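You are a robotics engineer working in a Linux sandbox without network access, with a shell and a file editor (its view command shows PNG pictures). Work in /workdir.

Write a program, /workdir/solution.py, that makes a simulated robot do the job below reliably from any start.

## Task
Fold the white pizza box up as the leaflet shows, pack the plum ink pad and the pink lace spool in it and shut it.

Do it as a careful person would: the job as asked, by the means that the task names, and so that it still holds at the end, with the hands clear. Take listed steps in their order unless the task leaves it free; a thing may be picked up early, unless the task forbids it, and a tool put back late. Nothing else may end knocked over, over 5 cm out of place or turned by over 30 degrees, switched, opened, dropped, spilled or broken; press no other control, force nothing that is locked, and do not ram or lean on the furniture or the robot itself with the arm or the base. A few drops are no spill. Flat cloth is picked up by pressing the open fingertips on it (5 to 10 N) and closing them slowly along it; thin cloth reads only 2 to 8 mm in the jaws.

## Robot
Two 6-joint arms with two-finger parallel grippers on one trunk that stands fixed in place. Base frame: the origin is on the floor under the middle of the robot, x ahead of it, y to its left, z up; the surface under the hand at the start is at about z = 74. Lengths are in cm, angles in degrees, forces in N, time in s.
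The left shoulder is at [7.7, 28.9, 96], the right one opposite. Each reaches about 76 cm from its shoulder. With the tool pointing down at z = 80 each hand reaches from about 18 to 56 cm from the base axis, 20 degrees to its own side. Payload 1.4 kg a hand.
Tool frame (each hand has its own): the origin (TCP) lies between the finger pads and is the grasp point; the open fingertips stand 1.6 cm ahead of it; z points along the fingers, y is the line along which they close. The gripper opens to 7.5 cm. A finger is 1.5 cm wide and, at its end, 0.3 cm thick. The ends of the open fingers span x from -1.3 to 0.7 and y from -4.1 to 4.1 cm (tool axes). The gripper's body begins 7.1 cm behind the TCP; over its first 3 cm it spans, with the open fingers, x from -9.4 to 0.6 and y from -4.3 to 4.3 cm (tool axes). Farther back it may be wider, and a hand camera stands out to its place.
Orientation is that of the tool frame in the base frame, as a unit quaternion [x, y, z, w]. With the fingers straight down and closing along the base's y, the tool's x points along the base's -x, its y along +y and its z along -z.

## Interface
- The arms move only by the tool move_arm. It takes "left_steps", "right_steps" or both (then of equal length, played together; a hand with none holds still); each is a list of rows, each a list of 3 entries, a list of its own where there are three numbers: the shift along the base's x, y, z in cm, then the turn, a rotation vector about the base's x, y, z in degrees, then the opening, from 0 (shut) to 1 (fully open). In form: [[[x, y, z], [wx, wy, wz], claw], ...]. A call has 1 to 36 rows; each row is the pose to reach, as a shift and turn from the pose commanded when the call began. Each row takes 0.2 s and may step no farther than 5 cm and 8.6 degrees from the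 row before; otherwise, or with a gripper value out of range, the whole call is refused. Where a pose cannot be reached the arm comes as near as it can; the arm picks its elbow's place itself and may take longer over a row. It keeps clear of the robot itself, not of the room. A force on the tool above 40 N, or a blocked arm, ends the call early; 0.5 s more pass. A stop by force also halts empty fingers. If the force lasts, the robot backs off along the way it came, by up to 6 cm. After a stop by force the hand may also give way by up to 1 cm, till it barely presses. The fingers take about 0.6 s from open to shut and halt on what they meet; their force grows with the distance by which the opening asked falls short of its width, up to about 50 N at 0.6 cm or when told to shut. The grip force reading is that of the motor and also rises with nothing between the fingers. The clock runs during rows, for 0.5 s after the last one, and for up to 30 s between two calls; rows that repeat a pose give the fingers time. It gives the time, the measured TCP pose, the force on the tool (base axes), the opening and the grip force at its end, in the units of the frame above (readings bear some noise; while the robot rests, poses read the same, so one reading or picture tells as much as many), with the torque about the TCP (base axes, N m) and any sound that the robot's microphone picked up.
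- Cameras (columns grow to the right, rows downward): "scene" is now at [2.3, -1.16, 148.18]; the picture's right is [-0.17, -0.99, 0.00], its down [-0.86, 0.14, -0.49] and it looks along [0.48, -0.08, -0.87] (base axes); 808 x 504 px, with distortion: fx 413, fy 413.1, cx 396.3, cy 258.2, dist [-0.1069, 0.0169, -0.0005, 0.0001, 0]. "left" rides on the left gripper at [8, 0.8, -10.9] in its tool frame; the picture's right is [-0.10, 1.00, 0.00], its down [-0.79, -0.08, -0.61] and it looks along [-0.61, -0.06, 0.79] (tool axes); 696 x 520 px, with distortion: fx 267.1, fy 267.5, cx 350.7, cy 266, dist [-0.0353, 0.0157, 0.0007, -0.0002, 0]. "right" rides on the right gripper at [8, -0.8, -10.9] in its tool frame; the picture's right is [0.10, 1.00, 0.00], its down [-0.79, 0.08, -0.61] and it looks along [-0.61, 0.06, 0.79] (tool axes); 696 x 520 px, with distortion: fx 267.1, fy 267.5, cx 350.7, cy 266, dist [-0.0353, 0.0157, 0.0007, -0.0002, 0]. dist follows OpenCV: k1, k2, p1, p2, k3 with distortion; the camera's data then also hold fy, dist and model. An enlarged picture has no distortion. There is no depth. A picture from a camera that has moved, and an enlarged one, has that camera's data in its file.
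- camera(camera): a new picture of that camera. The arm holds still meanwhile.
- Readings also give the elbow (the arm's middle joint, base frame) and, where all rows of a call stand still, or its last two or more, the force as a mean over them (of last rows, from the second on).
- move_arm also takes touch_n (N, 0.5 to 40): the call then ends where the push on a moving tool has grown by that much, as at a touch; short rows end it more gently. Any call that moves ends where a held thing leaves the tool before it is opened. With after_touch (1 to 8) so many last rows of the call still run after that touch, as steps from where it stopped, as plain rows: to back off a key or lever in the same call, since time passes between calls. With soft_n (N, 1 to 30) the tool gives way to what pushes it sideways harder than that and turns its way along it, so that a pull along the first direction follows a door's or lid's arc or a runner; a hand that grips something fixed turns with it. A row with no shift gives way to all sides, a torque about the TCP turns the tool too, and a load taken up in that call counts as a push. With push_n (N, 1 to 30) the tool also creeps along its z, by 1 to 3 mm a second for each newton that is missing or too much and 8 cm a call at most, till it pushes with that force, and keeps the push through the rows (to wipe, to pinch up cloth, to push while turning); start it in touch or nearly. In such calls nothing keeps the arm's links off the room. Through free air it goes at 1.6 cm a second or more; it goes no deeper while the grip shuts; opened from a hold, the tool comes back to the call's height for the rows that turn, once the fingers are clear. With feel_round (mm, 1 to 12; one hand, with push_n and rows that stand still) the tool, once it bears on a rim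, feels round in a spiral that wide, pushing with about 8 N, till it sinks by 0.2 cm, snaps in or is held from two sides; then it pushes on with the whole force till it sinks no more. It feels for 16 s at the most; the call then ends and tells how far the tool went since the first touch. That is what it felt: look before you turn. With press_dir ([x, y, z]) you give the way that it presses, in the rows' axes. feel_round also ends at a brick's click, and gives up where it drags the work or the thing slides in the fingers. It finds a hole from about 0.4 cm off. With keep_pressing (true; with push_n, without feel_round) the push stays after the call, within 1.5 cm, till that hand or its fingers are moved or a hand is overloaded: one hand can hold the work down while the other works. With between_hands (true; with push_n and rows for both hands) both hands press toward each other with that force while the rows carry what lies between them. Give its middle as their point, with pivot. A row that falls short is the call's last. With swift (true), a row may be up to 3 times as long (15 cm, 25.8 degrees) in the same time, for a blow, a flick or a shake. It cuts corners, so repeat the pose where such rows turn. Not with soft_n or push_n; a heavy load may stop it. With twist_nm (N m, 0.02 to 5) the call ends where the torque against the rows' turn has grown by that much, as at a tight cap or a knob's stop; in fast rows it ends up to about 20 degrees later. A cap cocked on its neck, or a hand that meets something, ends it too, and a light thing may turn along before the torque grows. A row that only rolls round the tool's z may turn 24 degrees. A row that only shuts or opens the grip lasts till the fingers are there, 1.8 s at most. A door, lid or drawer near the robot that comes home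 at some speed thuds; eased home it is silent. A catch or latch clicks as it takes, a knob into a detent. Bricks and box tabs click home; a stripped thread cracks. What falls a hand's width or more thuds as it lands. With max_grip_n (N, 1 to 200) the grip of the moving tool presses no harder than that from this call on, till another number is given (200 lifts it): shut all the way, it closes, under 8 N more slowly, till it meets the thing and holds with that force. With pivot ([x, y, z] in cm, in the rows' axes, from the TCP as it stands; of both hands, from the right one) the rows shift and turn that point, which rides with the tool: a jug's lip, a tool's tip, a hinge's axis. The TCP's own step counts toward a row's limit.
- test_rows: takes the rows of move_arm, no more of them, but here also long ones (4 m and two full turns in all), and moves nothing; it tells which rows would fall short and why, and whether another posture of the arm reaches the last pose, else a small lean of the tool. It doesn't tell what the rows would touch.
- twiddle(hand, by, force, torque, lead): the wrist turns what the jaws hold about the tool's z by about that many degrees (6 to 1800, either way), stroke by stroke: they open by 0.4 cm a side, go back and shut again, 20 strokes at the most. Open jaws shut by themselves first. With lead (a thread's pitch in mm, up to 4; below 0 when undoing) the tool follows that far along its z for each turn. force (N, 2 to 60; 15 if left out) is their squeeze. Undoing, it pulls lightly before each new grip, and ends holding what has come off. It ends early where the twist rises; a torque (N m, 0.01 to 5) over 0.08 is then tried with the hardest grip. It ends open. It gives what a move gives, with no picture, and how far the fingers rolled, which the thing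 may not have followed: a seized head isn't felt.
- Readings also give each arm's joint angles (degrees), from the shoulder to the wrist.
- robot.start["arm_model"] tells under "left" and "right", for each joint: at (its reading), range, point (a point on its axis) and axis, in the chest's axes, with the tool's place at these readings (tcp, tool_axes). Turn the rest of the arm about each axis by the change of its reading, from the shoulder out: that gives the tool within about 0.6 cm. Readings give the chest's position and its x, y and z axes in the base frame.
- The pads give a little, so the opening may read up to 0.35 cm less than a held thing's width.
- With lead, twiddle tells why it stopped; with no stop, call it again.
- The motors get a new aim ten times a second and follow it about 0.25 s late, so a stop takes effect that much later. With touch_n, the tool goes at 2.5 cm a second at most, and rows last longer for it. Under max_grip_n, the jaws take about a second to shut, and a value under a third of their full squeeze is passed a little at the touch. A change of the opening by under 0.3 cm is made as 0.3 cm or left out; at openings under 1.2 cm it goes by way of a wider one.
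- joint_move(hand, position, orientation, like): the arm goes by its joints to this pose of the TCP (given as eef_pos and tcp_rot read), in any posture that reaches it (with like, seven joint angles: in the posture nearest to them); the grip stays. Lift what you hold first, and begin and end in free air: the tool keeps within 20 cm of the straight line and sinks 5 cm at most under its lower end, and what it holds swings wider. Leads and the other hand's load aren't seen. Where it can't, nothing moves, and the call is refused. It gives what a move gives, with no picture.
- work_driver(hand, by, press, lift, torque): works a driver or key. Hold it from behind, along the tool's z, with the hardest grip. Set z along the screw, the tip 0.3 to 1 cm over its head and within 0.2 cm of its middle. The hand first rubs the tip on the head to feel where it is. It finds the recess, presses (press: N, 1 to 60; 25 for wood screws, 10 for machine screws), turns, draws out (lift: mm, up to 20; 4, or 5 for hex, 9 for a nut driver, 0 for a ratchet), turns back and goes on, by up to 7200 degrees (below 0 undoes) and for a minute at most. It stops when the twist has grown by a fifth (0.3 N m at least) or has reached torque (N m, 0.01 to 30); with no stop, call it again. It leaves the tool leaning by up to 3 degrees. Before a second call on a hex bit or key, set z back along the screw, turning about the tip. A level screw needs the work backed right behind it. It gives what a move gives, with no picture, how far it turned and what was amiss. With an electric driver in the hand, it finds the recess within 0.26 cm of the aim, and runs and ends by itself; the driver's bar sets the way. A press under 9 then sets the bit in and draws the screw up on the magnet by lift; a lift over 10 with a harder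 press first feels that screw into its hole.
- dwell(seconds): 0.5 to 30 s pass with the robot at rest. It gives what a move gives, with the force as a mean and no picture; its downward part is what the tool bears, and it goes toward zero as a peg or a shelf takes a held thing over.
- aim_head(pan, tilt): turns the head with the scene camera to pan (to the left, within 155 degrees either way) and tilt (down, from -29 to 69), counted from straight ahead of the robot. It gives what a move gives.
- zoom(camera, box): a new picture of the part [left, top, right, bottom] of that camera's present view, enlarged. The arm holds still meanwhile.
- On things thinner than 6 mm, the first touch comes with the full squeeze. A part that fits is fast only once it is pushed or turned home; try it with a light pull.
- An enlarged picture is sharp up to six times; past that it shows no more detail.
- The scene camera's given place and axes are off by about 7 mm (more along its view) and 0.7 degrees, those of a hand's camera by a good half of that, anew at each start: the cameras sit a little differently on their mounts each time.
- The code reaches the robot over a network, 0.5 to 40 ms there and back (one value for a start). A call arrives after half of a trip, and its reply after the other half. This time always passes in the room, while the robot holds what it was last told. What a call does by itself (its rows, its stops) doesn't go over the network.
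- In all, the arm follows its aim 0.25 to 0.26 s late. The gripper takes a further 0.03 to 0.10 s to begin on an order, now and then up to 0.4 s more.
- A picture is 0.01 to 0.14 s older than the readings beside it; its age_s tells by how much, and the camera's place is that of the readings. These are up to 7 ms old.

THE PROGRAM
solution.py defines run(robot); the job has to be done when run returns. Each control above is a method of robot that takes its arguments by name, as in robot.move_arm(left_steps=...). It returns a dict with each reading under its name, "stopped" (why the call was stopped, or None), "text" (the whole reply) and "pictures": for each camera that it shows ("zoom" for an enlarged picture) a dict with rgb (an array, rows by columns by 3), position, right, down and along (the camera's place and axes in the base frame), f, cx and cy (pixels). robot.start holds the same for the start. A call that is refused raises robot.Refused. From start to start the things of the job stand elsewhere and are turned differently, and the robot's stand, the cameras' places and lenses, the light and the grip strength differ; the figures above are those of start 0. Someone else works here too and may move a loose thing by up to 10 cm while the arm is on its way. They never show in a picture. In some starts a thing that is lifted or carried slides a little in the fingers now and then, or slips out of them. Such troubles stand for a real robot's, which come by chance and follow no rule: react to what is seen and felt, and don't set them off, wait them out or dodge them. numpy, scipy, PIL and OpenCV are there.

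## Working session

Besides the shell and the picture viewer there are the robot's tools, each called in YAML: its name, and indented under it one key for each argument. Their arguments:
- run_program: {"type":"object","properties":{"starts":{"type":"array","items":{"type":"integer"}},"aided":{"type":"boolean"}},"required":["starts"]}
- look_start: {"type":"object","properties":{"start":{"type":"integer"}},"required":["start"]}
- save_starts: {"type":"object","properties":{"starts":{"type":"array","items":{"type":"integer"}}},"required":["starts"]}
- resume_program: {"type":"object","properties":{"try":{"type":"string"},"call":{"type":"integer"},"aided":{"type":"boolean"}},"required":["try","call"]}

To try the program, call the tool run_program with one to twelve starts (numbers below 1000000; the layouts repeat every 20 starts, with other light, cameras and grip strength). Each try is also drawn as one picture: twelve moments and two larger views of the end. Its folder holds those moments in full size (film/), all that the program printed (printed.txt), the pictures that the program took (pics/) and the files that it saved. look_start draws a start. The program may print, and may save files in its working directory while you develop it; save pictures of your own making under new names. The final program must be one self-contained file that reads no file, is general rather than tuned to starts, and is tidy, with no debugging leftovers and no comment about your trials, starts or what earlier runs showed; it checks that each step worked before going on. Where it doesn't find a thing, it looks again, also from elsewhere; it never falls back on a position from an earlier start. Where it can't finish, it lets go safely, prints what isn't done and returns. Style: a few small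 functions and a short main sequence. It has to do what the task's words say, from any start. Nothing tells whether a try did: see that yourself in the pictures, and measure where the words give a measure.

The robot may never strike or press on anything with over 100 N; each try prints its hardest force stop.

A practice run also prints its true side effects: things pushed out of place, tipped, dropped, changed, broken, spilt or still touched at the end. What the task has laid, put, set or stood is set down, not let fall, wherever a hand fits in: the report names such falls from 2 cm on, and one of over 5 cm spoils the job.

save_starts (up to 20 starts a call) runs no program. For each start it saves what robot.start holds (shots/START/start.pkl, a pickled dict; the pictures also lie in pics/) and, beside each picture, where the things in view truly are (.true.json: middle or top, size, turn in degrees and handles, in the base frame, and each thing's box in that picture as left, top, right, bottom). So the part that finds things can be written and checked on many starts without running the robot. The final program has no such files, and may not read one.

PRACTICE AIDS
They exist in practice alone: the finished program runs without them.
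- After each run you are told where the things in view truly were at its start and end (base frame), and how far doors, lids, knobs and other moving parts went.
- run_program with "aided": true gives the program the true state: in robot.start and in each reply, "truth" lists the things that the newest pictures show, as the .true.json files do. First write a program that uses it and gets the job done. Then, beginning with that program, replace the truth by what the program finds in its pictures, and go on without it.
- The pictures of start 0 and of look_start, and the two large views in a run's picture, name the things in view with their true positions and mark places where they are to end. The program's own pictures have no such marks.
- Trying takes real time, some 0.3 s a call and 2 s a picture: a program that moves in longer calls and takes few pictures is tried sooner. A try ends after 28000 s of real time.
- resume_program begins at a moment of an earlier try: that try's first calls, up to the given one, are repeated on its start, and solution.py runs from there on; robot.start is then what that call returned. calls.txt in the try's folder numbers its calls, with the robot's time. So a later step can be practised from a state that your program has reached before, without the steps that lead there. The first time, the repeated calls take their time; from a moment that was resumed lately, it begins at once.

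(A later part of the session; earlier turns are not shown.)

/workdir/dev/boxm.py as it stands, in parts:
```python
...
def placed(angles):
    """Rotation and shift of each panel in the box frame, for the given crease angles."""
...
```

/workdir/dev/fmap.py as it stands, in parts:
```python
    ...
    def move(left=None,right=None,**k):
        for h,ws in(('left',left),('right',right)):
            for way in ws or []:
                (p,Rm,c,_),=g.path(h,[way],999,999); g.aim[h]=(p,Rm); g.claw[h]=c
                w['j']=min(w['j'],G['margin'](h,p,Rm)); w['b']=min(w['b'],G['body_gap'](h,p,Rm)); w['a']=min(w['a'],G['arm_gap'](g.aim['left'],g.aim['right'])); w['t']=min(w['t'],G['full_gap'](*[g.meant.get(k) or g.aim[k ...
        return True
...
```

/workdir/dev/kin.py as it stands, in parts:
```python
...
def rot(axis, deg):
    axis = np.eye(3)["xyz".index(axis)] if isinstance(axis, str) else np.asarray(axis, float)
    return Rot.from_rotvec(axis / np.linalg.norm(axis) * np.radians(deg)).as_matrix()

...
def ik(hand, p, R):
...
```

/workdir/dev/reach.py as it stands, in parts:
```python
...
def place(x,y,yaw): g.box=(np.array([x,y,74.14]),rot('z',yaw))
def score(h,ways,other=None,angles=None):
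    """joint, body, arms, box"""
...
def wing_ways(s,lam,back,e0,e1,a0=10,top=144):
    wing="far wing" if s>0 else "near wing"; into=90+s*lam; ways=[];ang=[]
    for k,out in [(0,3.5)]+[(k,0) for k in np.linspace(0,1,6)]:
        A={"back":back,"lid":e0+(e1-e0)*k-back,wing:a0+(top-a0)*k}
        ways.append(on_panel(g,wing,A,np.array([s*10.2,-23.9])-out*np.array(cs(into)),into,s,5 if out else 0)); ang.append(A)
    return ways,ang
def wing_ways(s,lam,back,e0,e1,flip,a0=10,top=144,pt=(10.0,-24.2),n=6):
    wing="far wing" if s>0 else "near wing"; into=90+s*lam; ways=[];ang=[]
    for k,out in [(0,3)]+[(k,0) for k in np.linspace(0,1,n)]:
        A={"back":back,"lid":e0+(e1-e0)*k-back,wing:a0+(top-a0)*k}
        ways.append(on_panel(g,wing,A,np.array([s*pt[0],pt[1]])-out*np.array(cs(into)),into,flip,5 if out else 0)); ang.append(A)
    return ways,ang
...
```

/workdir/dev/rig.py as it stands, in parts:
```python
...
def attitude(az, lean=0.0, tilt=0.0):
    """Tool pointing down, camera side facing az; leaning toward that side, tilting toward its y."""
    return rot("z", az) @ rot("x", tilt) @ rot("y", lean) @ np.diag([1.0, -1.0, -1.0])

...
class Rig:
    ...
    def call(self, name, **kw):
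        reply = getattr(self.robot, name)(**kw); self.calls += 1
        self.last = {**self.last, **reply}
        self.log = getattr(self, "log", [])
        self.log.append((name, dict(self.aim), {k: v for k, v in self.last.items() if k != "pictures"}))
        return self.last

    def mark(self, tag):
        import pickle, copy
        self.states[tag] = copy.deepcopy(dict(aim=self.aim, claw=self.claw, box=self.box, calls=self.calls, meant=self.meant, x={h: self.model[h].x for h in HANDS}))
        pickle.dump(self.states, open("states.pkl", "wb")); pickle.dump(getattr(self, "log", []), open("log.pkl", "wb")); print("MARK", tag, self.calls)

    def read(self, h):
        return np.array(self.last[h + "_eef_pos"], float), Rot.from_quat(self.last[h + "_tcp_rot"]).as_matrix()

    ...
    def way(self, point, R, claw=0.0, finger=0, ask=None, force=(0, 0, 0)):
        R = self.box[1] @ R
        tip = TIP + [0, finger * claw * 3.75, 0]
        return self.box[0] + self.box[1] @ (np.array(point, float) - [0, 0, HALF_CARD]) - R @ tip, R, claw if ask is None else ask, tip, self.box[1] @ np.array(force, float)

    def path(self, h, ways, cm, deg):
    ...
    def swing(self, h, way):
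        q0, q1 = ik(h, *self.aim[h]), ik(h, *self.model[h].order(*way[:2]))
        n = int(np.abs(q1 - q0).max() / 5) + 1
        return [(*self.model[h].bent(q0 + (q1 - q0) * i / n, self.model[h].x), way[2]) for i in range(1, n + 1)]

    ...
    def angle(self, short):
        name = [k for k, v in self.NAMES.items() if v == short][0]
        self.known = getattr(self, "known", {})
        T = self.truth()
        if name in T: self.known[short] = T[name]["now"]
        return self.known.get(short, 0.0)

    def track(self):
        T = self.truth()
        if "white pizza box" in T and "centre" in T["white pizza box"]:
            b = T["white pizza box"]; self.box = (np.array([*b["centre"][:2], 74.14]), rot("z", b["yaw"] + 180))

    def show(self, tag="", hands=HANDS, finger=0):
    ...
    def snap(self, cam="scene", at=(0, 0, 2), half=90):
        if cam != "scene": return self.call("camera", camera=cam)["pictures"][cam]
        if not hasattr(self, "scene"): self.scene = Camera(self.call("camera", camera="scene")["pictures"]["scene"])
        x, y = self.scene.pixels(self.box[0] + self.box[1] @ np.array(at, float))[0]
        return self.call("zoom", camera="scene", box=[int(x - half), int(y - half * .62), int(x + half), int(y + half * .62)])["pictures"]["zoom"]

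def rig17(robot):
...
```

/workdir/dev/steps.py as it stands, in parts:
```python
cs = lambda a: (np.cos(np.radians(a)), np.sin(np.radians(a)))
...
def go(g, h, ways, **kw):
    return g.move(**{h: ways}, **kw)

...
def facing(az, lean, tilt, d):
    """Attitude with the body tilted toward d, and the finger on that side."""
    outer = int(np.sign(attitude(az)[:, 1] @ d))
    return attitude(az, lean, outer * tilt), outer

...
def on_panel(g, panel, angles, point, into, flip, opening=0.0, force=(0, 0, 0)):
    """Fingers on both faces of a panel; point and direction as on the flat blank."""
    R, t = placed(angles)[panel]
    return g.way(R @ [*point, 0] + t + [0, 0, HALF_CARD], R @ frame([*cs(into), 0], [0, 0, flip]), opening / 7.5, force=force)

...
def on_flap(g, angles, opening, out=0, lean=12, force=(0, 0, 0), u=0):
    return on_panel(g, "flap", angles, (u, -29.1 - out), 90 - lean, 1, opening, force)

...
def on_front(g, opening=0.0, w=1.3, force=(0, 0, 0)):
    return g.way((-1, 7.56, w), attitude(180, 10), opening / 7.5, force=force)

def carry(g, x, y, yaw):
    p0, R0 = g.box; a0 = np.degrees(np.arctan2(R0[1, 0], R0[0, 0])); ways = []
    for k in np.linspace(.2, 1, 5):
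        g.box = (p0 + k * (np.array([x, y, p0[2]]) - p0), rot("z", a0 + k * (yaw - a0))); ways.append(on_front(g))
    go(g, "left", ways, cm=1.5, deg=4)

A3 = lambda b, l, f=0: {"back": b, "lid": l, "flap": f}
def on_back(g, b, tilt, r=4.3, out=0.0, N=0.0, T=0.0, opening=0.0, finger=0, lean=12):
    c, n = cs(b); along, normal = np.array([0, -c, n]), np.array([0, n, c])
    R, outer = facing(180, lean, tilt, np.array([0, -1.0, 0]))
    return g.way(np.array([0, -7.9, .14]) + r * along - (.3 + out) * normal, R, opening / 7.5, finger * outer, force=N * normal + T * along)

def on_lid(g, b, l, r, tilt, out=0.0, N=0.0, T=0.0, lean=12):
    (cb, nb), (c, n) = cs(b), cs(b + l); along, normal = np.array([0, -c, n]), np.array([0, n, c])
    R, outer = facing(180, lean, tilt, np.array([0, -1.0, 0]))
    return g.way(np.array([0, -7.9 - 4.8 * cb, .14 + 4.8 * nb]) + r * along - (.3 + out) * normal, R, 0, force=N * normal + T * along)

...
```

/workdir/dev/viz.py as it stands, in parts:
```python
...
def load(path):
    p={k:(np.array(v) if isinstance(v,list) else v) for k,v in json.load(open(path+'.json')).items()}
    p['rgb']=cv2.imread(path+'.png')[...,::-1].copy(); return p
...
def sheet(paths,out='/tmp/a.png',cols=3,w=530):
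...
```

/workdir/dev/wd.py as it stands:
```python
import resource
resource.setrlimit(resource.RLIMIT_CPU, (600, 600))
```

```bash
cd /workdir
cat >> dev/steps.py <<'EOF'

def tilted(g, box, a):
    R = rot("x", -a); edge = np.array([0, 8.04, -.14])
    g.box = (box[0] + box[1] @ (edge - R @ edge), box[1] @ R)

BEHIND = lambda tilt, lean=12: facing(180, lean, tilt, np.array([0, -1.0, 0]))[0]

def under_lid(g, b, e, L, inside=2.0, below=0.0):
    (cb, nb), (c, n) = cs(b), cs(e)
    return g.way(np.array([0, -7.9 - 4.8 * cb, 4.8 * nb]) + (L - inside) * np.array([0, -c, n]) - (.3 + below) * np.array([0, n, c]), BEHIND(55))

def raise_back(g, b0):
    h = "right"
    go(g, h, [on_back(g, b0 + 3, 55, 5.6, .1), on_back(g, b0 + 3, 55, 4.3, 0, 2)], cm=1.2); g.show("behind", [h])
    g.expect.update(back=90, lid=30)
    go(g, h, [on_back(g, b, 55, 4.0, 0, 7) for b in np.linspace(b0 + 8, 92, 10)], cm=1); g.show("push")
    g.call("dwell", seconds=7); g.expect.update(back=50, lid=30)
    go(g, h, [on_back(g, b, 55) for b in (80, 65, 50)] + [g.way((0, -22, 6), BEHIND(55)), g.way((0, -28, 18), attitude(200, 20))], cm=2); g.show("rest", [])

def twist_wing3(g, s, lam, top, r, a0=15, rise=70):
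    h, wing = "right", "far wing" if s > 0 else "near wing"
    back, lid = g.angle("back"), g.angle("lid")
    def W(a, opening, out=0, flat=0, k=0):
        now = {"back": back, "lid": lid + k * (rise - back - lid)}
        into = 90 + s * lam
        p, *rest = on_panel(g, wing, {**now, wing: a}, np.array([s * (8.2 + r), -24.1]) - out * np.array(cs(into)), into, s, opening)
        return (p - flat * r * cs(a)[1] * g.box[1] @ placed(now)["lid"][0][:, 2], *rest)
    go(g, h, g.swing(h, W(a0, 7, 3.5, 1)) + [W(a0, 7, 0, 1)]); g.show("astride", [h])
    go(g, h, [W(a0, 7 * k, 0, k) for k in np.linspace(1, 0, 5)] + [W(a0, 0)] * 2, max_grip_n=200); g.show(f"grip {g.last['right_grip_force']}", [h])
    go(g, h, [W(a, 0, k=(a - a0) / (top - a0)) for a in np.linspace(a0, top, 20)], deg=8); g.show(f"wing {top}", [h])
    g.call("dwell", seconds=7)
    go(g, h, [W(a, 0, k=1) for a in np.linspace(top, 92, 9)] + [W(92, 2.5, k=1)] * 4 + [W(92, 2.5, 4.5, k=1)], deg=8); g.show("rest", [])

def fold_flap(g, top=150):
    h = "right"; b0, l0, f0 = g.angle("back"), g.angle("lid"), 0
    F = lambda b, l, f, o, out=0: on_flap(g, A3(b, l, f), o, out, lean=32, u=1)
    go(g, h, g.swing(h, F(b0, l0, 0, 6, 4)) + [F(b0, l0, 0, 6)] + [F(b0, l0, 0, 0)] * 5); g.show("grip", [h])
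    g.expect.update(back=5, lid=7, flap=top)
    go(g, h, [F(b0 + (5 - b0) * k, l0 + (7 - l0) * k, top * k, 0) for k in np.linspace(0, 1, 21)], cm=2); g.show("flap", [h])
    g.call("dwell", seconds=7); g.expect.update(back=12, lid=30, flap=90)
    go(g, h, [F(5 + 7 * k, 7 + 23 * k, top + (90 - top) * k, 0) for k in np.linspace(0, 1, 9)] + [F(12, 30, 90, 4)] * 4 + [F(12, 30, 90, 4, 4)], cm=2); g.show("rest", [h])
EOF
cat > dev/e38.py <<'EOF'
def run(robot):
    g = rig17(robot); g.expect = {"far": 89, "near": 89, "front": 90, "top": 80, "inner": 100, **{f"{a} {b} ear": 85 for a in ("far", "near") for b in ("front", "back")}}
    g.track(); h = "right"
    go(g, "left", g.swing("left", on_front(g, 4, 9)) + [on_front(g, 4)] + [on_front(g)] * 5, max_grip_n=200); g.show("pinch", ["left"])
    carry(g, 40, 6, -3); box = g.box; ways = []
    for a in (5, 10, 15): tilted(g, box, a); ways.append(on_front(g))
    go(g, "left", ways, deg=3); g.show("tilted", ["left"])
    go(g, h, g.swing(h, g.way((0, -37, 4), rot("x", 15) @ BEHIND(55))) + [g.way((0, -35, -2.5), rot("x", 15) @ BEHIND(55)), g.way((0, -29.3, -2.5), rot("x", 15) @ BEHIND(55))]); g.show("under", [h])
    ways = []
    for a in (12, 8, 4, 0): tilted(g, box, a); ways.append(on_front(g))
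    g.expect["lid"] = 33
    g.move(left=ways, right=[under_lid(g, 0, e, 18.68) for e in (30, 33)], deg=3); g.show("down")
    g.expect["lid"] = 66
    go(g, h, [under_lid(g, 0, e, 18.68) for e in np.arange(35, 66, 5)], cm=2); g.show("raised"); g.mark("raised")
    go(g, h, [under_lid(g, 0, 62, L) for L in (15, 11, 7, 4)], cm=2); g.show("slid"); g.snap(at=(0, -8, 6), half=170); g.show("", [])
    g.mark("slid")
EOF
timeout 120 python3 dev/mk.py e38.py 041_start17 rolled
```

```text
resume call 117
dry ok, rows 99
run:647 {'rtable': (-4.3, '')}
run:654 {'rbox': (0.1, 'lid/1')}
```

```bash
cd /workdir; cat > dev/e38.py <<'EOF'
def run(robot):
    g = rig17(robot); g.expect = {"far": 89, "near": 89, "front": 90, "top": 80, "inner": 100, **{f"{a} {b} ear": 85 for a in ("far", "near") for b in ("front", "back")}}
    g.track(); h = "right"
    go(g, "left", g.swing("left", on_front(g, 4, 9)) + [on_front(g, 4)] + [on_front(g)] * 5, max_grip_n=200); g.show("pinch", ["left"])
    carry(g, 40, 6, -3); box = g.box
    def tilt(*angles):
        ways = []
        for a in angles: tilted(g, box, a); ways.append(on_front(g))
        g.box = box
        return ways
    go(g, "left", tilt(5, 10, 15), deg=3); g.show("tilted", ["left"])
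    go(g, h, g.swing(h, g.way((0, -38, 14), BEHIND(55))) + [g.way((0, -36, 6.5), BEHIND(55)), g.way((0, -28, 6.5), BEHIND(55))]); g.show("under", [h])
    g.expect["lid"] = 30
    g.move(left=tilt(12, 8, 5), right=[under_lid(g, 15, e, 18.68) for e in (25, 30)], deg=3, cm=1.5); g.show("down")
    g.expect["lid"] = 66
    go(g, h, [under_lid(g, 20, e, 18.68) for e in np.arange(35, 66, 5)], cm=2); g.show("raised"); g.mark("raised")
    go(g, h, [under_lid(g, 20, 62, L) for L in (15, 11, 7, 4)], cm=2); g.show("slid")
    go(g, h, [on_back(g, 12, 55, 5.6, .1), on_back(g, 12, 55, 4.2, .1)], cm=1); g.show("behind"); g.snap(at=(0, -8, 6), half=170); g.show("", []); g.mark("behind")
    g.expect.update(back=90, lid=30)
    g.move(left=tilt(2, -1, -4), right=[on_back(g, b, 55, 4.0, 0, N, -.4 * N) for b, N in ((15, 3), (20, 6), (28, 8))], cm=1, deg=3); g.show("push")
    g.move(right=[on_back(g, b, 55, 4.0, 0, 9, -2) for b in (36, 44, 52, 60)], cm=1); g.show("push")
    g.move(left=tilt(-3, -2, -1, 0), right=[on_back(g, b, 55, 4.0, 0, 7) for b in (68, 76, 84, 92)], cm=1); g.show("push")
    g.call("dwell", seconds=7); g.expect.update(back=47, lid=37)
    go(g, h, [on_back(g, b, 55) for b in (80, 65, 50)] + [g.way((0, -22, 6), BEHIND(55)), g.way((0, -28, 18), attitude(200, 20))], cm=2); g.show("rest", []); g.mark("back")
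    carry(g, 40, 6, -20); g.snap(at=(0, -8, 6), half=170); g.show("look", []); g.track()
    if g.angle("back") < 30: return
    twist_wing3(g, -1, 3, 156, 2.8); g.expect.update({"near wing": 90, "lid": 29, "back": 42}); g.mark("wing1")
    twist_wing3(g, 1, 3, 156, 2.8); g.expect["far wing"] = 90; g.mark("wing2")
    carry(g, 40, 6, -3); g.snap(at=(0, -8, 6), half=170); g.show("look", []); g.track()
    fold_flap(g); go(g, h, g.swing(h, g.way((0, -32, 20), attitude(200, 20)))); g.snap(at=(0, -8, 6), half=170); g.show("look", []); g.mark("flap")
EOF
timeout 120 python3 dev/mk.py e38.py 041_start17 rolled
```

```text
resume call 117
dry ok, rows 353
run:656 {'rbox': (-0.1, 'flap/1')}
run:657 {'rbox': (-0.1, 'lid/1')}
run:663 {'rbox': (-0.1, 'lid/1')}
twist_wing3:625<run:666 {'rbox': (-0.1, 'flap/1')}
twist_wing3:627<run:666 {'rbox': (-0.1, 'flap/1')}
twist_wing3:625<run:667 {'rbox': (-0.1, 'flap/1')}
twist_wing3:627<run:667 {'rbox': (-0.1, 'flap/1')}
fold_flap:634<run:669 {'rbox': (-0.1, 'lid/1')}
fold_flap:636<run:669 {'rbox': (-0.1, 'lid/1'), 'TRUE': (2.0, '')}
```

resume_program:
  try: "041_start17"
  call: 117
  aided: true

```text
start 17: the program ran to its end; ended at 445 s after 35 calls; force stops 0; side effects: kit box front is still touched; kit box inner is still touched; picture: runs/050_start17/film.png
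truly, at the start (base frame, cm): white pizza box middle [36.2, 5.1, 74.1], turned 178.0 degrees; plum ink pad middle [47.3, 34.3, 74.8], turned -69.0 degrees; white pizza box inside top [36.2, 4.9, 74.3], turned 178.0 degrees; pink lace spool middle [47.8, -30.7, 74.9], turned -83.0 degrees; white pizza box wall top middle [36.7, 18.2, 74.1], turned to -0.0 degrees (shut 90.0, open 0.0); white pizza box front wall middle [36.6, 15.4, 74.1], turned to -0.0 degrees (shut 90.0, open 0.0); white pizza box inner wall middle [36.8, 20.9, 74.1], turned to 0.0 degrees (shut 90.0, open 0.0); white pizza box lid middle [35.5, -15.0, 74.1], turned to 0.0 degrees (shut 90.0, open 0.0); white pizza box back wall middle [35.8, -5.2, 74.1], turned to -0.0 degrees (shut 90.0, open 0.0); white pizza box right lid wing middle [25.4, -14.9, 74.1], turned to 0.0 degrees (shut 90.0, open 0.0); white pizza box right back ear middle [24.8, -4.8, 74.1], turned to 0.0 degrees (shut 90.0, open 0.0); white pizza box right front ear middle [25.5, 16.0, 74.1], turned to -0.0 degrees (shut 90.0, open 0.0); white pizza box left front ear middle [47.6, 15.2, 74.1], turned to -0.0 degrees (shut 90.0, open 0.0); white pizza box lid flap middle [35.1, -24.3, 74.1], turned to 0.0 degrees (shut 90.0, open 0.0); white pizza box left lid wing middle [45.5, -15.7, 74.1], turned to 0.0 degrees (shut 90.0, open 0.0); white pizza box left back ear middle [46.9, -5.6, 74.1], turned to 0.0 degrees (shut 90.0, open 0.0)
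truly, at the end (base frame, cm): white pizza box middle [39.9, 6.3, 74.2], turned 177.0 degrees; plum ink pad middle [47.3, 34.3, 74.8], turned -69.0 degrees; white pizza box inside top [39.9, 6.2, 74.3], turned 177.0 degrees; pink lace spool middle [47.8, -30.7, 74.9], turned -83.0 degrees; white pizza box inner wall middle [40.3, 13.6, 76.7], turned to 99.6 degrees (shut 90.0, open 0.0); white pizza box front wall middle [40.3, 14.2, 76.6], turned to 90.1 degrees (shut 90.0, open 0.0); white pizza box wall top middle [40.3, 13.9, 79.0], turned to 80.9 degrees (shut 90.0, open 0.0); white pizza box right front ear middle [34.5, 14.2, 76.6], turned to 89.7 degrees (shut 90.0, open 0.0); white pizza box left front ear middle [46.1, 13.6, 76.6], turned to 89.7 degrees (shut 90.0, open 0.0); white pizza box right side middle [31.2, 6.8, 76.6], turned to 88.9 degrees (shut 90.0, open 0.0); white pizza box left side middle [48.5, 5.8, 76.6], turned to 88.9 degrees (shut 90.0, open 0.0); white pizza box right back ear middle [33.4, -1.2, 76.6], turned to 82.8 degrees (shut 90.0, open 0.0); white pizza box left back ear middle [45.4, -1.9, 76.6], turned to 82.4 degrees (shut 90.0, open 0.0); white pizza box back wall middle [39.3, -4.0, 74.3], turned to 2.5 degrees (shut 90.0, open 0.0); white pizza box lid flap middle [38.3, -21.3, 77.9], turned to -76.0 degrees (shut 90.0, open 0.0); white pizza box lid middle [38.7, -13.3, 77.0], turned to 17.9 degrees (shut 90.0, open 0.0)
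truly, parts that move: white pizza box wall top turns from 90 (shut) to 0 (open) degrees: -0 at the start, -0 to 97.4 on the way, 80.9 at the end; white pizza box front wall turns from 90 (shut) to 0 (open) degrees: -0 at the start, -0 to 91.8 on the way, 90.1 at the end; white pizza box inner wall turns from 90 (shut) to 0 (open) degrees: 0 at the start, 0 to 101.1 on the way, 99.6 at the end; white pizza box lid turns from 90 (shut) to 0 (open) degrees: 0 at the start, -0.3 to 59.8 on the way, 17.9 at the end; white pizza box back wall turns from 90 (shut) to 0 (open) degrees: -0 at the start, -0.7 to 88.1 on the way, 2.5 at the end; white pizza box right lid wing turns from 90 (shut) to 0 (open) degrees: 0 at the start, 0 to 2.4 on the way, 1.4 at the end; white pizza box right back ear turns from 90 (shut) to 0 (open) degrees: 0 at the start, -6.9 to 141.2 on the way, 82.8 at the end; white pizza box right front ear turns from 90 (shut) to 0 (open) degrees: -0 at the start, -6.9 to 141.4 on the way, 89.7 at the end
t14 
down#122 L[-1.06 7.73 1.34] f[-0. -0.1 -1.1]|5 w0.8 R[0.03 -27.55 8.9 ] f[1.6 3.1 -0.7]|4 w0.0 box[0.3 0.1 0.9] -2 t6 lid=9
raised#123 L[-1.11 7.91 1.32] f[0. -0.7 -1.3]|2 w0.8 R[-0.11 -20.12 16.2 ] f[1.7 3.9 -0.6]|3 w0.0 box[0.3 0.4 0.8] -2 t5 lid=20 flap=2
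MARK raised 123
slid#124 L[-1.37 9.35 1.28] f[0.4 -4.7 -3. ]|4 w0.8 R[-0.16 -13.82 3.28] f[1.6 6.2 -3.4]|5 w0.0 box[0.1 1.9 0.1] -1 t0 back=7 lid=58 flap=-136
behind#125 L[-1.38 9.18 1.24] f[0.2 -4.1 -2. ]|5 w0.9 R[0.47 -12.35 0.79] f[0.2 8. -4.9]|9 w0.0 box[0.2 1.7 -0. ] -1 t0 back=3 lid=60 flap=-140
#127 box[0.2 1.7 -0. ] -1 t0 
MARK behind 127
push#128 L[-1.25 8.38 1.65] f[1.3 -2.3 -8.7]|13 w0.9 R[0.27 -11.22 2.58] f[0. 8.7 1.5]|8 w0.0 box[0.2 1. 0.3] -2 t2 top=83 inner=98 back=32 lid=31
push#129 L[-1.23 8.15 1.64] f[1.3 -1.9 -8.4]|10 w0.9 R[-0.21 -9.47 4.67] f[0.7 8.2 -1.2]|3 w0.0 box[0.2 0.8 0.3] -2 t2 fBe=88 nBe=88 back=64
push#130 L[-1.1 8.04 1.31] f[0.3 -1.3 -0.3]|6 w0.9 R[-0.16 -7.59 4.93] f[0.6 6.1 -2.6]|3 w0.0 box[0.2 0.6 -0. ] -2 t0 fBe=89 nBe=89 top=80 inner=100 back=87
rest#132 box[0.2 0.4 -0. ] -2 t0 fBe=85 nBe=85 back=43 lid=29 flap=-76
MARK back 132
look#134 box[0.1 -0.1 0.1] -19 t0 
STOPPED stopped in row 20 (right hand): the arm was blocked (arm near the robot's body); the commanded pose is now the measured one []
astride#135 R[-10.86 -22.02 12.71] f[0. 0. 0.]|2 w7.0 box[0. 0. 0.1] -19 t0 
STOPPED None ["right hand out of reach, approached as far as the arm can: row 1 (row 1: the arm would meet the robot's body; short by 0.6 cm and 0.0 degrees)"]
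grip 0.0#136 R[-10.89 -20.32 11.55] f[0. 0. 0.]|1 w7.0 box[0. 0. 0.1] -19 t0 
wing 156#137 R[-8.1 -15.36 14.96] f[4.8 2.1 -2.7]|10 w0.0 box[1.7 0.5 0.1] -13 t0 fBe=82 nBe=83 lid=55 flap=-81 nW=2
rest#139 box[1. 0.2 0.2] -17 t1 fBe=85 nBe=85 lid=29 flap=-76
MARK wing1 139
astride#140 R[10.86 -14.82 14.56] f[-0.4 0.9 -2.8]|2 w7.0 box[0.9 0.2 0.2] -17 t1 
grip 56.7#141 R[10.79 -13.98 14.7 ] f[-0. 0. -1.3]|5 w0.2 box[0.9 0.2 0.2] -18 t1 fW=13
wing 156#142 R[6.18 -14.98 14.45] f[-1.9 1.1 1.5]|5 w0.3 box[0.1 0.4 0.2] -20 t1 lid=31 fW=145
rest#144 box[-0.1 0.4 0.2] -19 t1 lid=26 fW=86
MARK wing2 144
look#146 box[-0.2 0.3 0.1] -3 t0 
grip#147 R[0.98 -17.16 18.9 ] f[1. 0.8 -1.9]|3 w0.0 box[0.1 0. 0.1] -3 t0 
flap#148 R[0.92 -25.47 4.2 ] f[1.8 -2.7 -1.6]|5 w0.0 box[-0. 0.2 0.1] -3 t0 back=0 lid=16
rest#150 R[1.05 -19.91 15.34] f[-0.2 -0.2 -0.8]|6 w4.0 box[0.1 0.1 0.1] -3 t0 fBe=82 nBe=83 lid=18
look#152 box[0.1 0. 0.1] -3 t0 back=2
MARK flap 152
```

```bash
cd /workdir; head -8 runs/050_start17/printed.txt; python3 - <<'EOF'
import sys; sys.path.insert(0,'dev')
from viz import *
import glob
f=sorted(glob.glob('runs/050_start17/film/*.png')); print(f)
z=sorted(glob.glob('runs/050_start17/pics/*zoom.png'))
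sheet(f[:4]+z[:2],cols=3,w=520)
EOF
sed -n 117,128p runs/050_start17/calls.txt | cut -c1-200
```

```text
pinch#118 L[-1.19 7.27 1.27] f[0.2 0.7 1.2]|3 w0.8 box[0. -0.1 0.1] -1 t0 far=89 near=89 fFe=90 nFe=90 fBe=82 nBe=83 front=90 top=80 inner=100
tilted#120 L[-1.07 8.13 1.34] f[0.1 -0.8 -0.7]|3 w0.8 box[0.3 0.5 2. ] -2 t14 
under#121 R[-0.09 -28.34 6.13] f[1.5 2.6 -0.5]|5 w0.0 box[0.2 0.5 2. ] -2 t14 
down#122 L[-1.06 7.73 1.34] f[-0. -0.1 -1.1]|5 w0.8 R[0.03 -27.55 8.9 ] f[1.6 3.1 -0.7]|4 w0.0 box[0.3 0.1 0.9] -2 t6 lid=9
raised#123 L[-1.11 7.91 1.32] f[0. -0.7 -1.3]|2 w0.8 R[-0.11 -20.12 16.2 ] f[1.7 3.9 -0.6]|3 w0.0 box[0.3 0.4 0.8] -2 t5 lid=20 flap=2
MARK raised 123
slid#124 L[-1.37 9.35 1.28] f[0.4 -4.7 -3. ]|4 w0.8 R[-0.16 -13.82 3.28] f[1.6 6.2 -3.4]|5 w0.0 box[0.1 1.9 0.1] -1 t0 back=7 lid=58 flap=-136
behind#125 L[-1.38 9.18 1.24] f[0.2 -4.1 -2. ]|5 w0.9 R[0.47 -12.35 0.79] f[0.2 8. -4.9]|9 w0.0 box[0.2 1.7 -0. ] -1 t0 back=3 lid=60 flap=-140
['runs/050_start17/film/00_0s.png', 'runs/050_start17/film/01_25s.png', 'runs/050_start17/film/02_44s.png', 'runs/050_start17/film/03_71s.png', 'runs/050_start17/film/04_96s.png', 'runs/050_start17/film/05_133s.png', 'runs/050_start17/film/06_160s.png', 'runs/050_start17/film/07_206s.png', 'runs/050_start17/film/08_243s.png', 'runs/050_start17/film/09_306s.png', 'runs/050_start17/film/10_357s.png', 'runs/050_start17/film/11_445s.png']
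117 331.6 s zoom
118 340.0 s move_arm
119 341.6 s move_arm
120 343.3 s move_arm
121 349.4 s move_arm
122 350.8 s move_arm
123 352.7 s move_arm
124 355.2 s move_arm
125 356.7 s move_arm
126 356.8 s camera
127 356.8 s zoom
128 358.6 s move_arm
```

View /tmp/a.png

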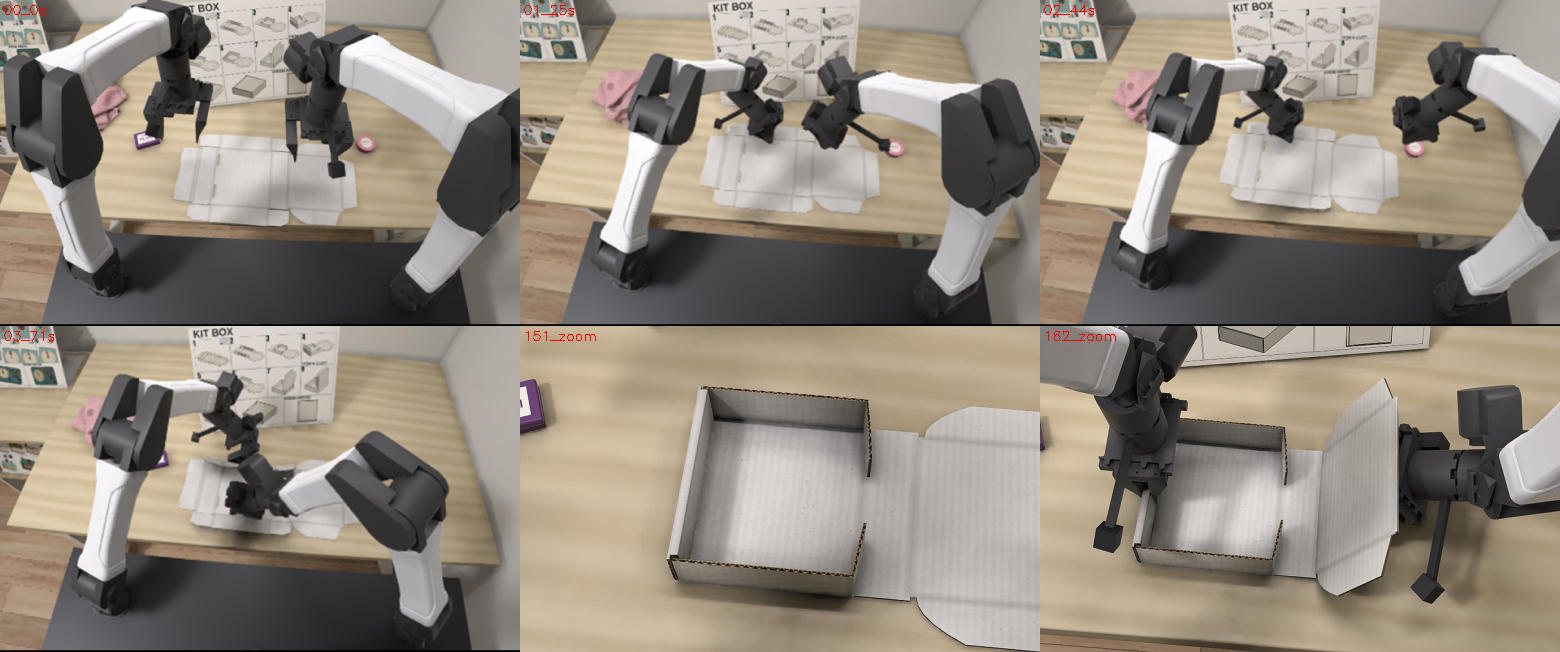

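```bash
cd /workdir; python3 - <<'EOF'
import pickle,numpy as np
L=pickle.load(open('runs/050_start17/log.pkl','rb'))
for i,(n,aim,r) in enumerate(L[:9]):
    t=r.get('truth'); t=t['things'] if isinstance(t,dict) else t
    print(118+i,n,r['t'],r['right_eef_pos'],[(x['name'][16:],x.get('centre'),x.get('now')) for x in t if any(k in x['name'] for k in('flap','box lid','back wall')) and 'wing' not in x['name']])
print(L[4][2]['text'][:1500])
EOF
```

```text
118 move_arm 340.0 [39.27, -21.7, 91.31] [('lid flap', [39.7, -22.4, 74.2], 0.0), ('back wall', [39.9, -3.3, 74.2], -0.0), ('lid', [39.8, -13.1, 74.2], 0.0)]
119 move_arm 341.6 [39.27, -21.7, 91.31] [('lid flap', [39.2, -23.2, 74.2], 0.0), ('back wall', [39.9, -4.1, 74.2], -0.0), ('lid', [39.6, -13.9, 74.2], 0.0)]
120 move_arm 343.3 [39.27, -21.7, 91.31] [('lid flap', [39.2, -22.2, 82.8], 0.0), ('lid', [39.5, -13.1, 80.7], -0.3)]
121 move_arm 349.4 [38.8, -23.81, 81.24] [('lid flap', [39.2, -22.2, 82.8], 0.0), ('lid', [39.5, -13.1, 80.7], -0.3)]
122 move_arm 350.8 [38.95, -22.98, 84.02] [('lid flap', [39.1, -21.5, 84.3], 1.1), ('lid', [39.5, -13.1, 80.3], 9.0)]
123 move_arm 352.7 [39.31, -15.49, 91.38] [('lid flap', [39.4, -15.1, 92.1], 1.5), ('lid', [39.7, -9.7, 84.4], 20.3)]
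124 move_arm 355.2 [39.46, -9.22, 78.26] [('lid', [39.8, -7.9, 81.5], 57.5), ('back wall', [40.0, -2.4, 74.5], 7.2), ('lid flap', [39.7, -11.7, 86.3], -136.1)]
125 move_arm 356.7 [40.02, -7.76, 75.73] [('lid', [40.0, -8.4, 81.0], 59.6), ('back wall', [40.1, -2.6, 74.3], 3.0), ('lid flap', [39.9, -12.2, 85.6], -140.0)]
126 camera 356.7 [40.02, -7.76, 75.73] [('lid', [40.0, -8.4, 81.0], 59.7), ('back wall', [40.1, -2.6, 74.3], 3.0), ('lid flap', [39.9, -12.2, 85.6], -140.0)]
t: 350.8
left_eef_pos: [39.46, 12.64, 78.03]
left_tcp_rot: [0.009, 0.985, -0.093, 0.142]
left_wrist_force: [-2.5, 3.7, 0.7]
left_moment: [-0.19, -0.05, -0.07]
left_width: 0.85
left_grip_force: 56.9
left_joint angles: [23.3, 29.4, 0.0, 116.8, 14.5, 86.5, 22.8]
left_elbow: [19.81, 24.08, 119.0]
right_eef_pos: [38.95, -22.98, 84.02]
right_tcp_rot: [0.075, 0.879, 0.462, 0.093]
right_wrist_force: [2.8, -2.6, -1.2]
right_moment: [0.0, -0.02, 0.02]
right_width: 0.0
right_grip_force: 8.2
right_joint angles: [-12.2, 30.5, 0.0, 118.0, 25.5, 34.0, 0.9]
right_elbow: [21.03, -33.22, 118.82]
left joints allow a turn about the tool's z of: [150.0, -90.0]
right joints allow a turn about the tool's z of: [120.0, -120.0]
chest position: [0.01, 0.02, 95.99]
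chest axes: [[1.0, 0.0, 0.0], [0.0, 1.0, 0.0], [0.0, 0.0, 1.0]]
head pan, tilt: [5.0, 63.0]
```

```bash
cd /workdir; cat > /tmp/t2.py <<'EOF'
exec(open('/workdir/dev/reach.py').read())
for run,base,idx in (('050_start17',118,(141,142,143,144)),('046_start17',170,(172,173,174))):
  L=pickle.load(open(f'/workdir/runs/{run}/log.pkl','rb'))
  for c in idx:
    n,aim,r=L[c-base]
    t=r.get('truth'); t=t['things'] if isinstance(t,dict) else t
    h='right'; q=ik(h,np.array(r[h+'_eef_pos']),Rot.from_quat(r[h+'_tcp_rot']).as_matrix())
    print(c,n,'q',q.round(0),'dq',(ik(h,*aim[h])-q).round(1),r['right_width'],r['right_moment'],r['left_moment'],[(x['name'][16:],x.get('now')) for x in t if 'wing' in x['name'] or 'lid' in x['name']])
EOF
python3 /tmp/t2.py
```

```text
141 move_arm q [17. 43. 65. 65. 74. 22.] dq [-0.2  0.1  0.1 -0.1 -0.  -0.5] 0.21 [0.03, 0.02, -0.08] [-0.08, -0.11, 0.19] [('left lid wing', 13.2), ('lid flap', -75.8), ('lid', 29.3)]
142 move_arm q [ 32.  14. 109.  40.  81. -94.] dq [ 0.4 -0.3  0.3  0.7 -1.4 -7.9] 0.29 [0.28, 0.73, -1.16] [-0.41, -0.54, -0.14] [('left lid wing', 144.9), ('lid flap', -75.8), ('lid', 31.3)]
143 dwell q [ 32.  14. 109.  40.  81. -94.] dq [ 0.3 -0.2  0.2  0.7 -1.5 -7. ] 0.29 [0.28, 0.62, -1.02] [-0.3, -0.53, -0.07] [('left lid wing', 145.5), ('lid flap', -75.8), ('lid', 30.8)]
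144 move_arm q [ 28.  30.  73.  65.  78. -43.] dq [-0.3 -0.3 -0.   0.3 -0.3 -0.4] 2.5 [0.01, -0.05, -0.03] [0.02, 0.1, 0.09] [('left lid wing', 86.0), ('lid flap', -75.8), ('lid', 25.7)]
172 move_arm q [ 62.  11. 110.  52.  91. -88.] dq [-0.4  0.3 -1.2  1.  -0.9 -0.1] 0.2 [-0.02, -0.12, 0.05] [0.03, 0.09, 0.05] [('right lid wing', 9.9), ('lid flap', -0.6), ('lid', 38.7), ('left lid wing', 81.9)]
173 move_arm q [ 37.  15. 108.  45.  77.  20.] dq [ 0.  -0.5 -0.5  0.1 -0.   1.5] 0.2 [-0.19, -0.27, 0.21] [0.04, 0.17, 0.06] [('right lid wing', 142.2), ('lid flap', -12.0), ('lid', 30.7), ('left lid wing', 81.9)]
174 dwell q [ 37.  14. 108.  45.  77.  20.] dq [ 0.  -0.3 -0.7  0.3 -0.1  1.5] 0.2 [-0.12, -0.15, 0.21] [0.03, 0.15, 0.02] [('right lid wing', 142.2), ('lid flap', -11.8), ('lid', 30.6), ('left lid wing', 81.9)]
```

```bash
cd /workdir; cat > /tmp/t1.py <<'EOF'
exec(open('/workdir/dev/reach.py').read())
from multiprocessing import Pool
import itertools
def best(a):
    x,y,yaw,s,lam=a; place(x,y,yaw); L=g.way((-1,7.56,1.3),attitude(180,10),0.1); out=[]
    for flip in (s,):
      m=99
      for e in (64,80):
        W,A=wing_ways(s,lam,45,e,72,flip,a0=15,top=155,pt=(11.1,-24.2),n=5)
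        w=score('right',W,L)
        m=min(m,w[0],3*w[1],3*w[2]); 
      out.append(m)
    return '%4.0f'%max(out)
if __name__=='__main__':
  xs=(36,39,42); ys=(0,6,12,18)
  for lam in (5,18):
   for s in (1,-1):
    yaws=(-40,-30,-20,-10,0)
    with Pool(2) as P: r=P.map(best,[(x,y,yaw,s,lam) for y in ys for yaw in yaws for x in xs])
    print('lam',lam,'wing',s,'yaws',yaws,'x=',xs)
    for i,y in enumerate(ys): print('y=%3d '%y+' |'.join(''.join(r[i*15+k*3:i*15+k*3+3]) for k in range(5)))
EOF
time timeout 550 python3 /tmp/t1.py
```

```text
lam 5 wing 1 yaws (-40, -30, -20, -10, 0) x= (36, 39, 42)
y=  0   17  17  17 |  16  16  11 |  13   7  -4 |   2 -99 -99 | -99 -99 -99
y=  6   17  16  16 |  18  15   9 |  12   4 -99 |  -3 -99 -99 | -99 -99 -99
y= 12   16  16  15 |  17  12 -99 |   7 -99 -99 | -99 -99 -99 | -99 -99 -99
y= 18   15  14 -99 |  11 -99 -99 | -99 -99 -99 | -99 -99 -99 | -99 -99 -99
lam 5 wing -1 yaws (-40, -30, -20, -10, 0) x= (36, 39, 42)
y=  0    6   7   7 |   7  12  13 |   9  15  17 |  14   8   2 | -14 -19 -23
y=  6    6   4   2 |   7   9   8 |   9  15  15 |  14  17  14 |   3  -3  -8
y= 12    3   1  -2 |   7   5   4 |   9  11  10 |  14  16  16 |  13   7   2
y= 18  -99 -99 -99 |   3   1  -0 |   7   6   5 |  12  12  12 |  16  14  10
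lam 18 wing 1 yaws (-40, -30, -20, -10, 0) x= (36, 39, 42)
y=  0    8   7   2 |   3  -4 -99 | -11 -99 -99 | -99 -99 -99 | -99 -99 -99
y=  6    7   6  -4 |   3  -9 -99 | -99 -99 -99 | -99 -99 -99 | -99 -99 -99
y= 12    5  -4 -99 | -99 -99 -99 | -99 -99 -99 | -99 -99 -99 | -99 -99 -99
y= 18  -99 -99 -99 | -99 -99 -99 | -99 -99 -99 | -99 -99 -99 | -99 -99 -99
lam 18 wing -1 yaws (-40, -30, -20, -10, 0) x= (36, 39, 42)
y=  0   -2  -5  -6 |   3   2   1 |   7   6   6 |   9   9   9 |   5  -3  -9
y=  6   -4  -7 -10 |   0  -2  -3 |   5   4   4 |   7   7   7 |   9   9   4
y= 12   -6 -99 -99 |  -2  -5  -7 |   2   0  -1 |   4   4   0 |   7   4  -5
y= 18  -99 -99 -99 | -99 -99 -99 | -99 -99 -99 |  -3 -99 -99 |  -7 -99 -99
real	0m6.124s
user	0m9.962s
sys	0m0.923s
```

```bash
cd /workdir; cat > /tmp/t1.py <<'EOF'
exec(open('/workdir/dev/reach.py').read())
from multiprocessing import Pool
import itertools
def best(a):
    x,y,yaw,s,lam,b,e=a; place(x,y,yaw); L=g.way((-1,7.56,1.3),attitude(180,10),0.1); out=[]
    for flip in (s,-s):
        W,A=wing_ways(s,lam,b,e,e,flip,a0=15,top=155,pt=(11.1,-24.2),n=5)
        w=score('right',W,L)
        out.append(min(w[0],3*w[1],3*w[2]))
    m=max(out)
    return '   . ' if m<0 else '%4.0f'%m+('*' if out[1]>out[0] else ' ')
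if __name__=='__main__':
  es=(35,50,65,80); yaws=(-35,-25,-15,-5,5)
  for s in (1,-1):
   for lam in (5,18):
    print('wing',s,'lam',lam,'yaws',yaws,'e=',es)
    for b,x,y in ((15,39,0),(15,39,6),(15,39,12),(15,42,6),(35,39,6)):
      with Pool(2) as P: r=P.map(best,[(x,y,yaw,s,lam,b,e) for yaw in yaws for e in es])
      print('b%d %d,%2d'%(b,x,y)+' |'.join(''.join(r[k*4:k*4+4]) for k in range(5)))
EOF
time timeout 550 python3 /tmp/t1.py
```

```text
wing 1 lam 5 yaws (-35, -25, -15, -5, 5) e= (35, 50, 65, 80)
b15 39, 0   .   10   30   13  |   2    9   16   14  |   .    .    1    8  |   .    .    .    .  |   .    .    .    . 
b15 39, 6   .   15   30   11  |   4   21   26   14  |   1    6   11    4  |   .    .    .    .  |   .    .    .    . 
b15 39,12   2   24   30   10  |   8   27   30   12  |  16   16   19    .  |   .    1    .    .  |   .    .    .    . 
b15 42, 6   0   20   30   11  |  10   20   23   10  |   0    4    9    .  |   .    .    .    .  |   .    .    .    . 
b35 39, 6   .   19   29   12  |   6   23   27   13  |   3    7   12    .  |   .    .    .    .  |   .    .    .    . 
wing 1 lam 18 yaws (-35, -25, -15, -5, 5) e= (35, 50, 65, 80)
b15 39, 0   .   11   22    .  |   .   14   13    .  |   .    4    .    .  |   .    .    .    .  |   .    .    .    . 
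b15 39, 6   .   20   21    .  |   2   20   17    .  |  11   12    .    .  |   .    .    .    .  |   .    .    .    . 
b15 39,12   9   25   21    .  |   9   29   17    .  |  15   18    .    .  |   .    .    .    .  |   .    .    .    . 
b15 42, 6   3   24   21    .  |   8   26   10    .  |  10    3    .    .  |   .    .    .    .  |   .    .    .    . 
b35 39, 6   2   23   21    .  |   4   23   13    .  |  13   10    .    .  |   .    .    .    .  |   .    .    .    . 
wing -1 lam 5 yaws (-35, -25, -15, -5, 5) e= (35, 50, 65, 80)
b15 39, 0   .    .    5    9  |   .    .    9   11  |   .    .   13   12  |   .    .    .    7  |   .    .    .    . 
b15 39, 6   .    .    5    6  |   .    4    9   11  |   .    3   13   11  |   .    .    7   13  |   .    .    .    . 
b15 39,12   .    .    5    3  |   .    4    9    8  |   .    8   13   11  |   .    9   15   11  |   .    .    .    5 
b15 42, 6   .    6   13    4  |   .    8   14   10  |   .    6   15   11  |   .    .    2   11  |   .    .    .    . 
b35 39, 6   .    1    9    2  |   .    6   12    8  |   .    6   17   12  |   .    .    8   13  |   .    .    .    . 
wing -1 lam 18 yaws (-35, -25, -15, -5, 5) e= (35, 50, 65, 80)
b15 39, 0   .    .    4    .  |   .    3    8    .  |   .    .    8    0  |   .    .    8    3  |   1*   .    .    . 
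b15 39, 6   .    .    4    .  |   .    3    8    .  |   .    4    8    .  |   .    0    9    2  |   .    .    .    4 
b15 39,12   .    .    4    .  |   .    3    8    .  |   .    4    8    .  |   .    4    9    .  |   .    .    6    . 
b15 42, 6   .    4    8    .  |   .    4    8    .  |   .    4    9    .  |   .    4   13    2  |   .    .    .    . 
b35 39, 6   .    1    8    .  |   .    5   11    .  |   .    7   12    .  |   .    4   13    1  |   .    .    .    1 
real	0m8.843s
user	0m14.558s
sys	0m1.583s
```

```bash
cd /workdir
cat >> dev/steps.py <<'EOF'

def tilt_ways(g, *angles):
    box, ways = g.box, []
    for a in angles: tilted(g, box, a); ways.append(on_front(g))
    g.box = box
    return ways

def stand_lid(g, first):
    h = "right"
    if first:
        go(g, "left", tilt_ways(g, 5, 10, 15), deg=3)
        go(g, h, g.swing(h, g.way((0, -38, 14), BEHIND(65))) + [g.way((0, -36, 6.5), BEHIND(72)), g.way((0, -27.5, 6.5), BEHIND(72))]); g.show("under", [h])
        g.expect.update(back=15, lid=15)
        g.move(left=tilt_ways(g, 12, 8, 4, 0), right=[on_lid(g, 12, 12, 16, 72), on_lid(g, 15, 15, 16, 72)], deg=3, cm=1.5); g.show("down")
        path = [(25, 20, 16), (35, 25, 16)]
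    else:
        b, l = g.angle("back"), g.angle("lid")
        go(g, h, g.swing(h, g.way((0, -36, 14), BEHIND(65))) + [on_lid(g, b, l, 19, 72, 2.5), on_lid(g, b, l, 12, 72, 2.5)]); g.show("under", [h])
        path = [(b + 5, l + 2, 12), (33, 29, 12)]
    g.expect.update(back=35, lid=25)
    go(g, h, [on_lid(g, b, l, r, 72, 0, 1.5) for b, l, r in path], cm=2); g.show("raised", [h])
    g.expect.update(back=55, lid=25)
    go(g, h, [on_lid(g, b, l, r, 72, 0, 30 / (r + 4.5), -1) for b, l, r in ((45, 25, 10), (50, 25, 7), (55, 25, 4))], cm=2); g.show("slid", [h])
    g.expect.update(back=90, lid=25)
    go(g, h, [on_lid(g, b, 25, 3.5, 65, 0, 4.5) for b in (64, 73, 82, 91)], cm=1); g.show("pushed")
    g.call("dwell", seconds=7); g.expect.update(back=45, lid=20)
    go(g, h, [on_lid(g, b, 20, 3.5, 70) for b in (80, 65, 50)] + [on_lid(g, 45, 20, 3.5, 70, 3), g.way((0, -32, 9), BEHIND(65)), g.way((0, -34, 20), attitude(200, 20))], cm=2); g.show("rest", [])

def look(g):
    g.snap(at=(0, -8, 6), half=170); g.show("look", []); g.track()
EOF
python3 - <<'EOF'
s=open('/workdir/dev/steps.py').read()
s=s.replace("np.array([s * (8.2 + r), -24.1])","np.array([s * (8.2 + r), -24.2])")
open('/workdir/dev/steps.py','w').write(s)
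EOF
cat > dev/e38.py <<'EOF'
def run(robot):
    g = rig17(robot); g.expect = {"far": 89, "near": 89, "front": 90, "top": 80, "inner": 100, **{f"{a} {b} ear": 85 for a in ("far", "near") for b in ("front", "back")}}
    g.track(); h = "right"; box = g.box
    stand_lid(g, True); g.mark("back")
    carry(g, 41, 8, -10); look(g)
    if g.angle("back") < 30: return
    twist_wing3(g, -1, 14, 153, 2.8, rise=62); g.expect.update({"near wing": 90, "lid": 20, "back": 42}); g.mark("wing1")
    carry(g, 39, 8, -28); look(g)
    twist_wing3(g, 1, 16, 153, 2.8, rise=58); g.expect["far wing"] = 90; g.mark("wing2")
    carry(g, 40, 6, 0); look(g)
    fold_flap(g); go(g, h, g.swing(h, g.way((0, -34, 20), attitude(200, 20)))); look(g); g.mark("flap")
    stand_lid(g, False); look(g); g.mark("back2")
EOF
python3 - <<'EOF'
import pickle
S=pickle.load(open('/workdir/runs/045_start17/states.pkl','rb')); print({k:v['calls'] for k,v in S.items()})
EOF
sed -i 's/    g.track(); h = "right"; box = g.box/    g.track(); h = "right"\n    go(g, "left", g.swing("left", on_front(g, 4, 9)) + [on_front(g, 4)] + [on_front(g)] * 5, max_grip_n=200); carry(g, 40, 6, 0); g.mark("fixed")/' dev/e38.py;  timeout 120 python3 dev/mk.py e38.py 041_start17 rolled
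```

```text
{'fixed': 156, 'up': 163, 'back': 169}
resume call 117
dry ok, rows 416
stand_lid:648<run:674 {'rjoint': (7.7, [-29.0, 48.0, 83.0, 80.0, 28.0, -38.0])}
stand_lid:663<run:674 {'rbox': (-0.1, 'lid/1')}
twist_wing3:625<run:677 {'rbox': (-0.1, 'flap/1')}
twist_wing3:627<run:677 {'rbox': (0.0, 'flap/1')}
twist_wing3:625<run:679 {'rbox': (-0.0, 'flap/1')}
twist_wing3:627<run:679 {'rbox': (0.1, 'flap/1')}
fold_flap:634<run:681 {'rbox': (-0.1, 'lid/1')}
fold_flap:636<run:681 {'rbox': (-0.1, 'lid/1'), 'TRUE': (2.2, '')}
stand_lid:663<run:682 {'rbox': (-0.1, 'lid/1')}
```

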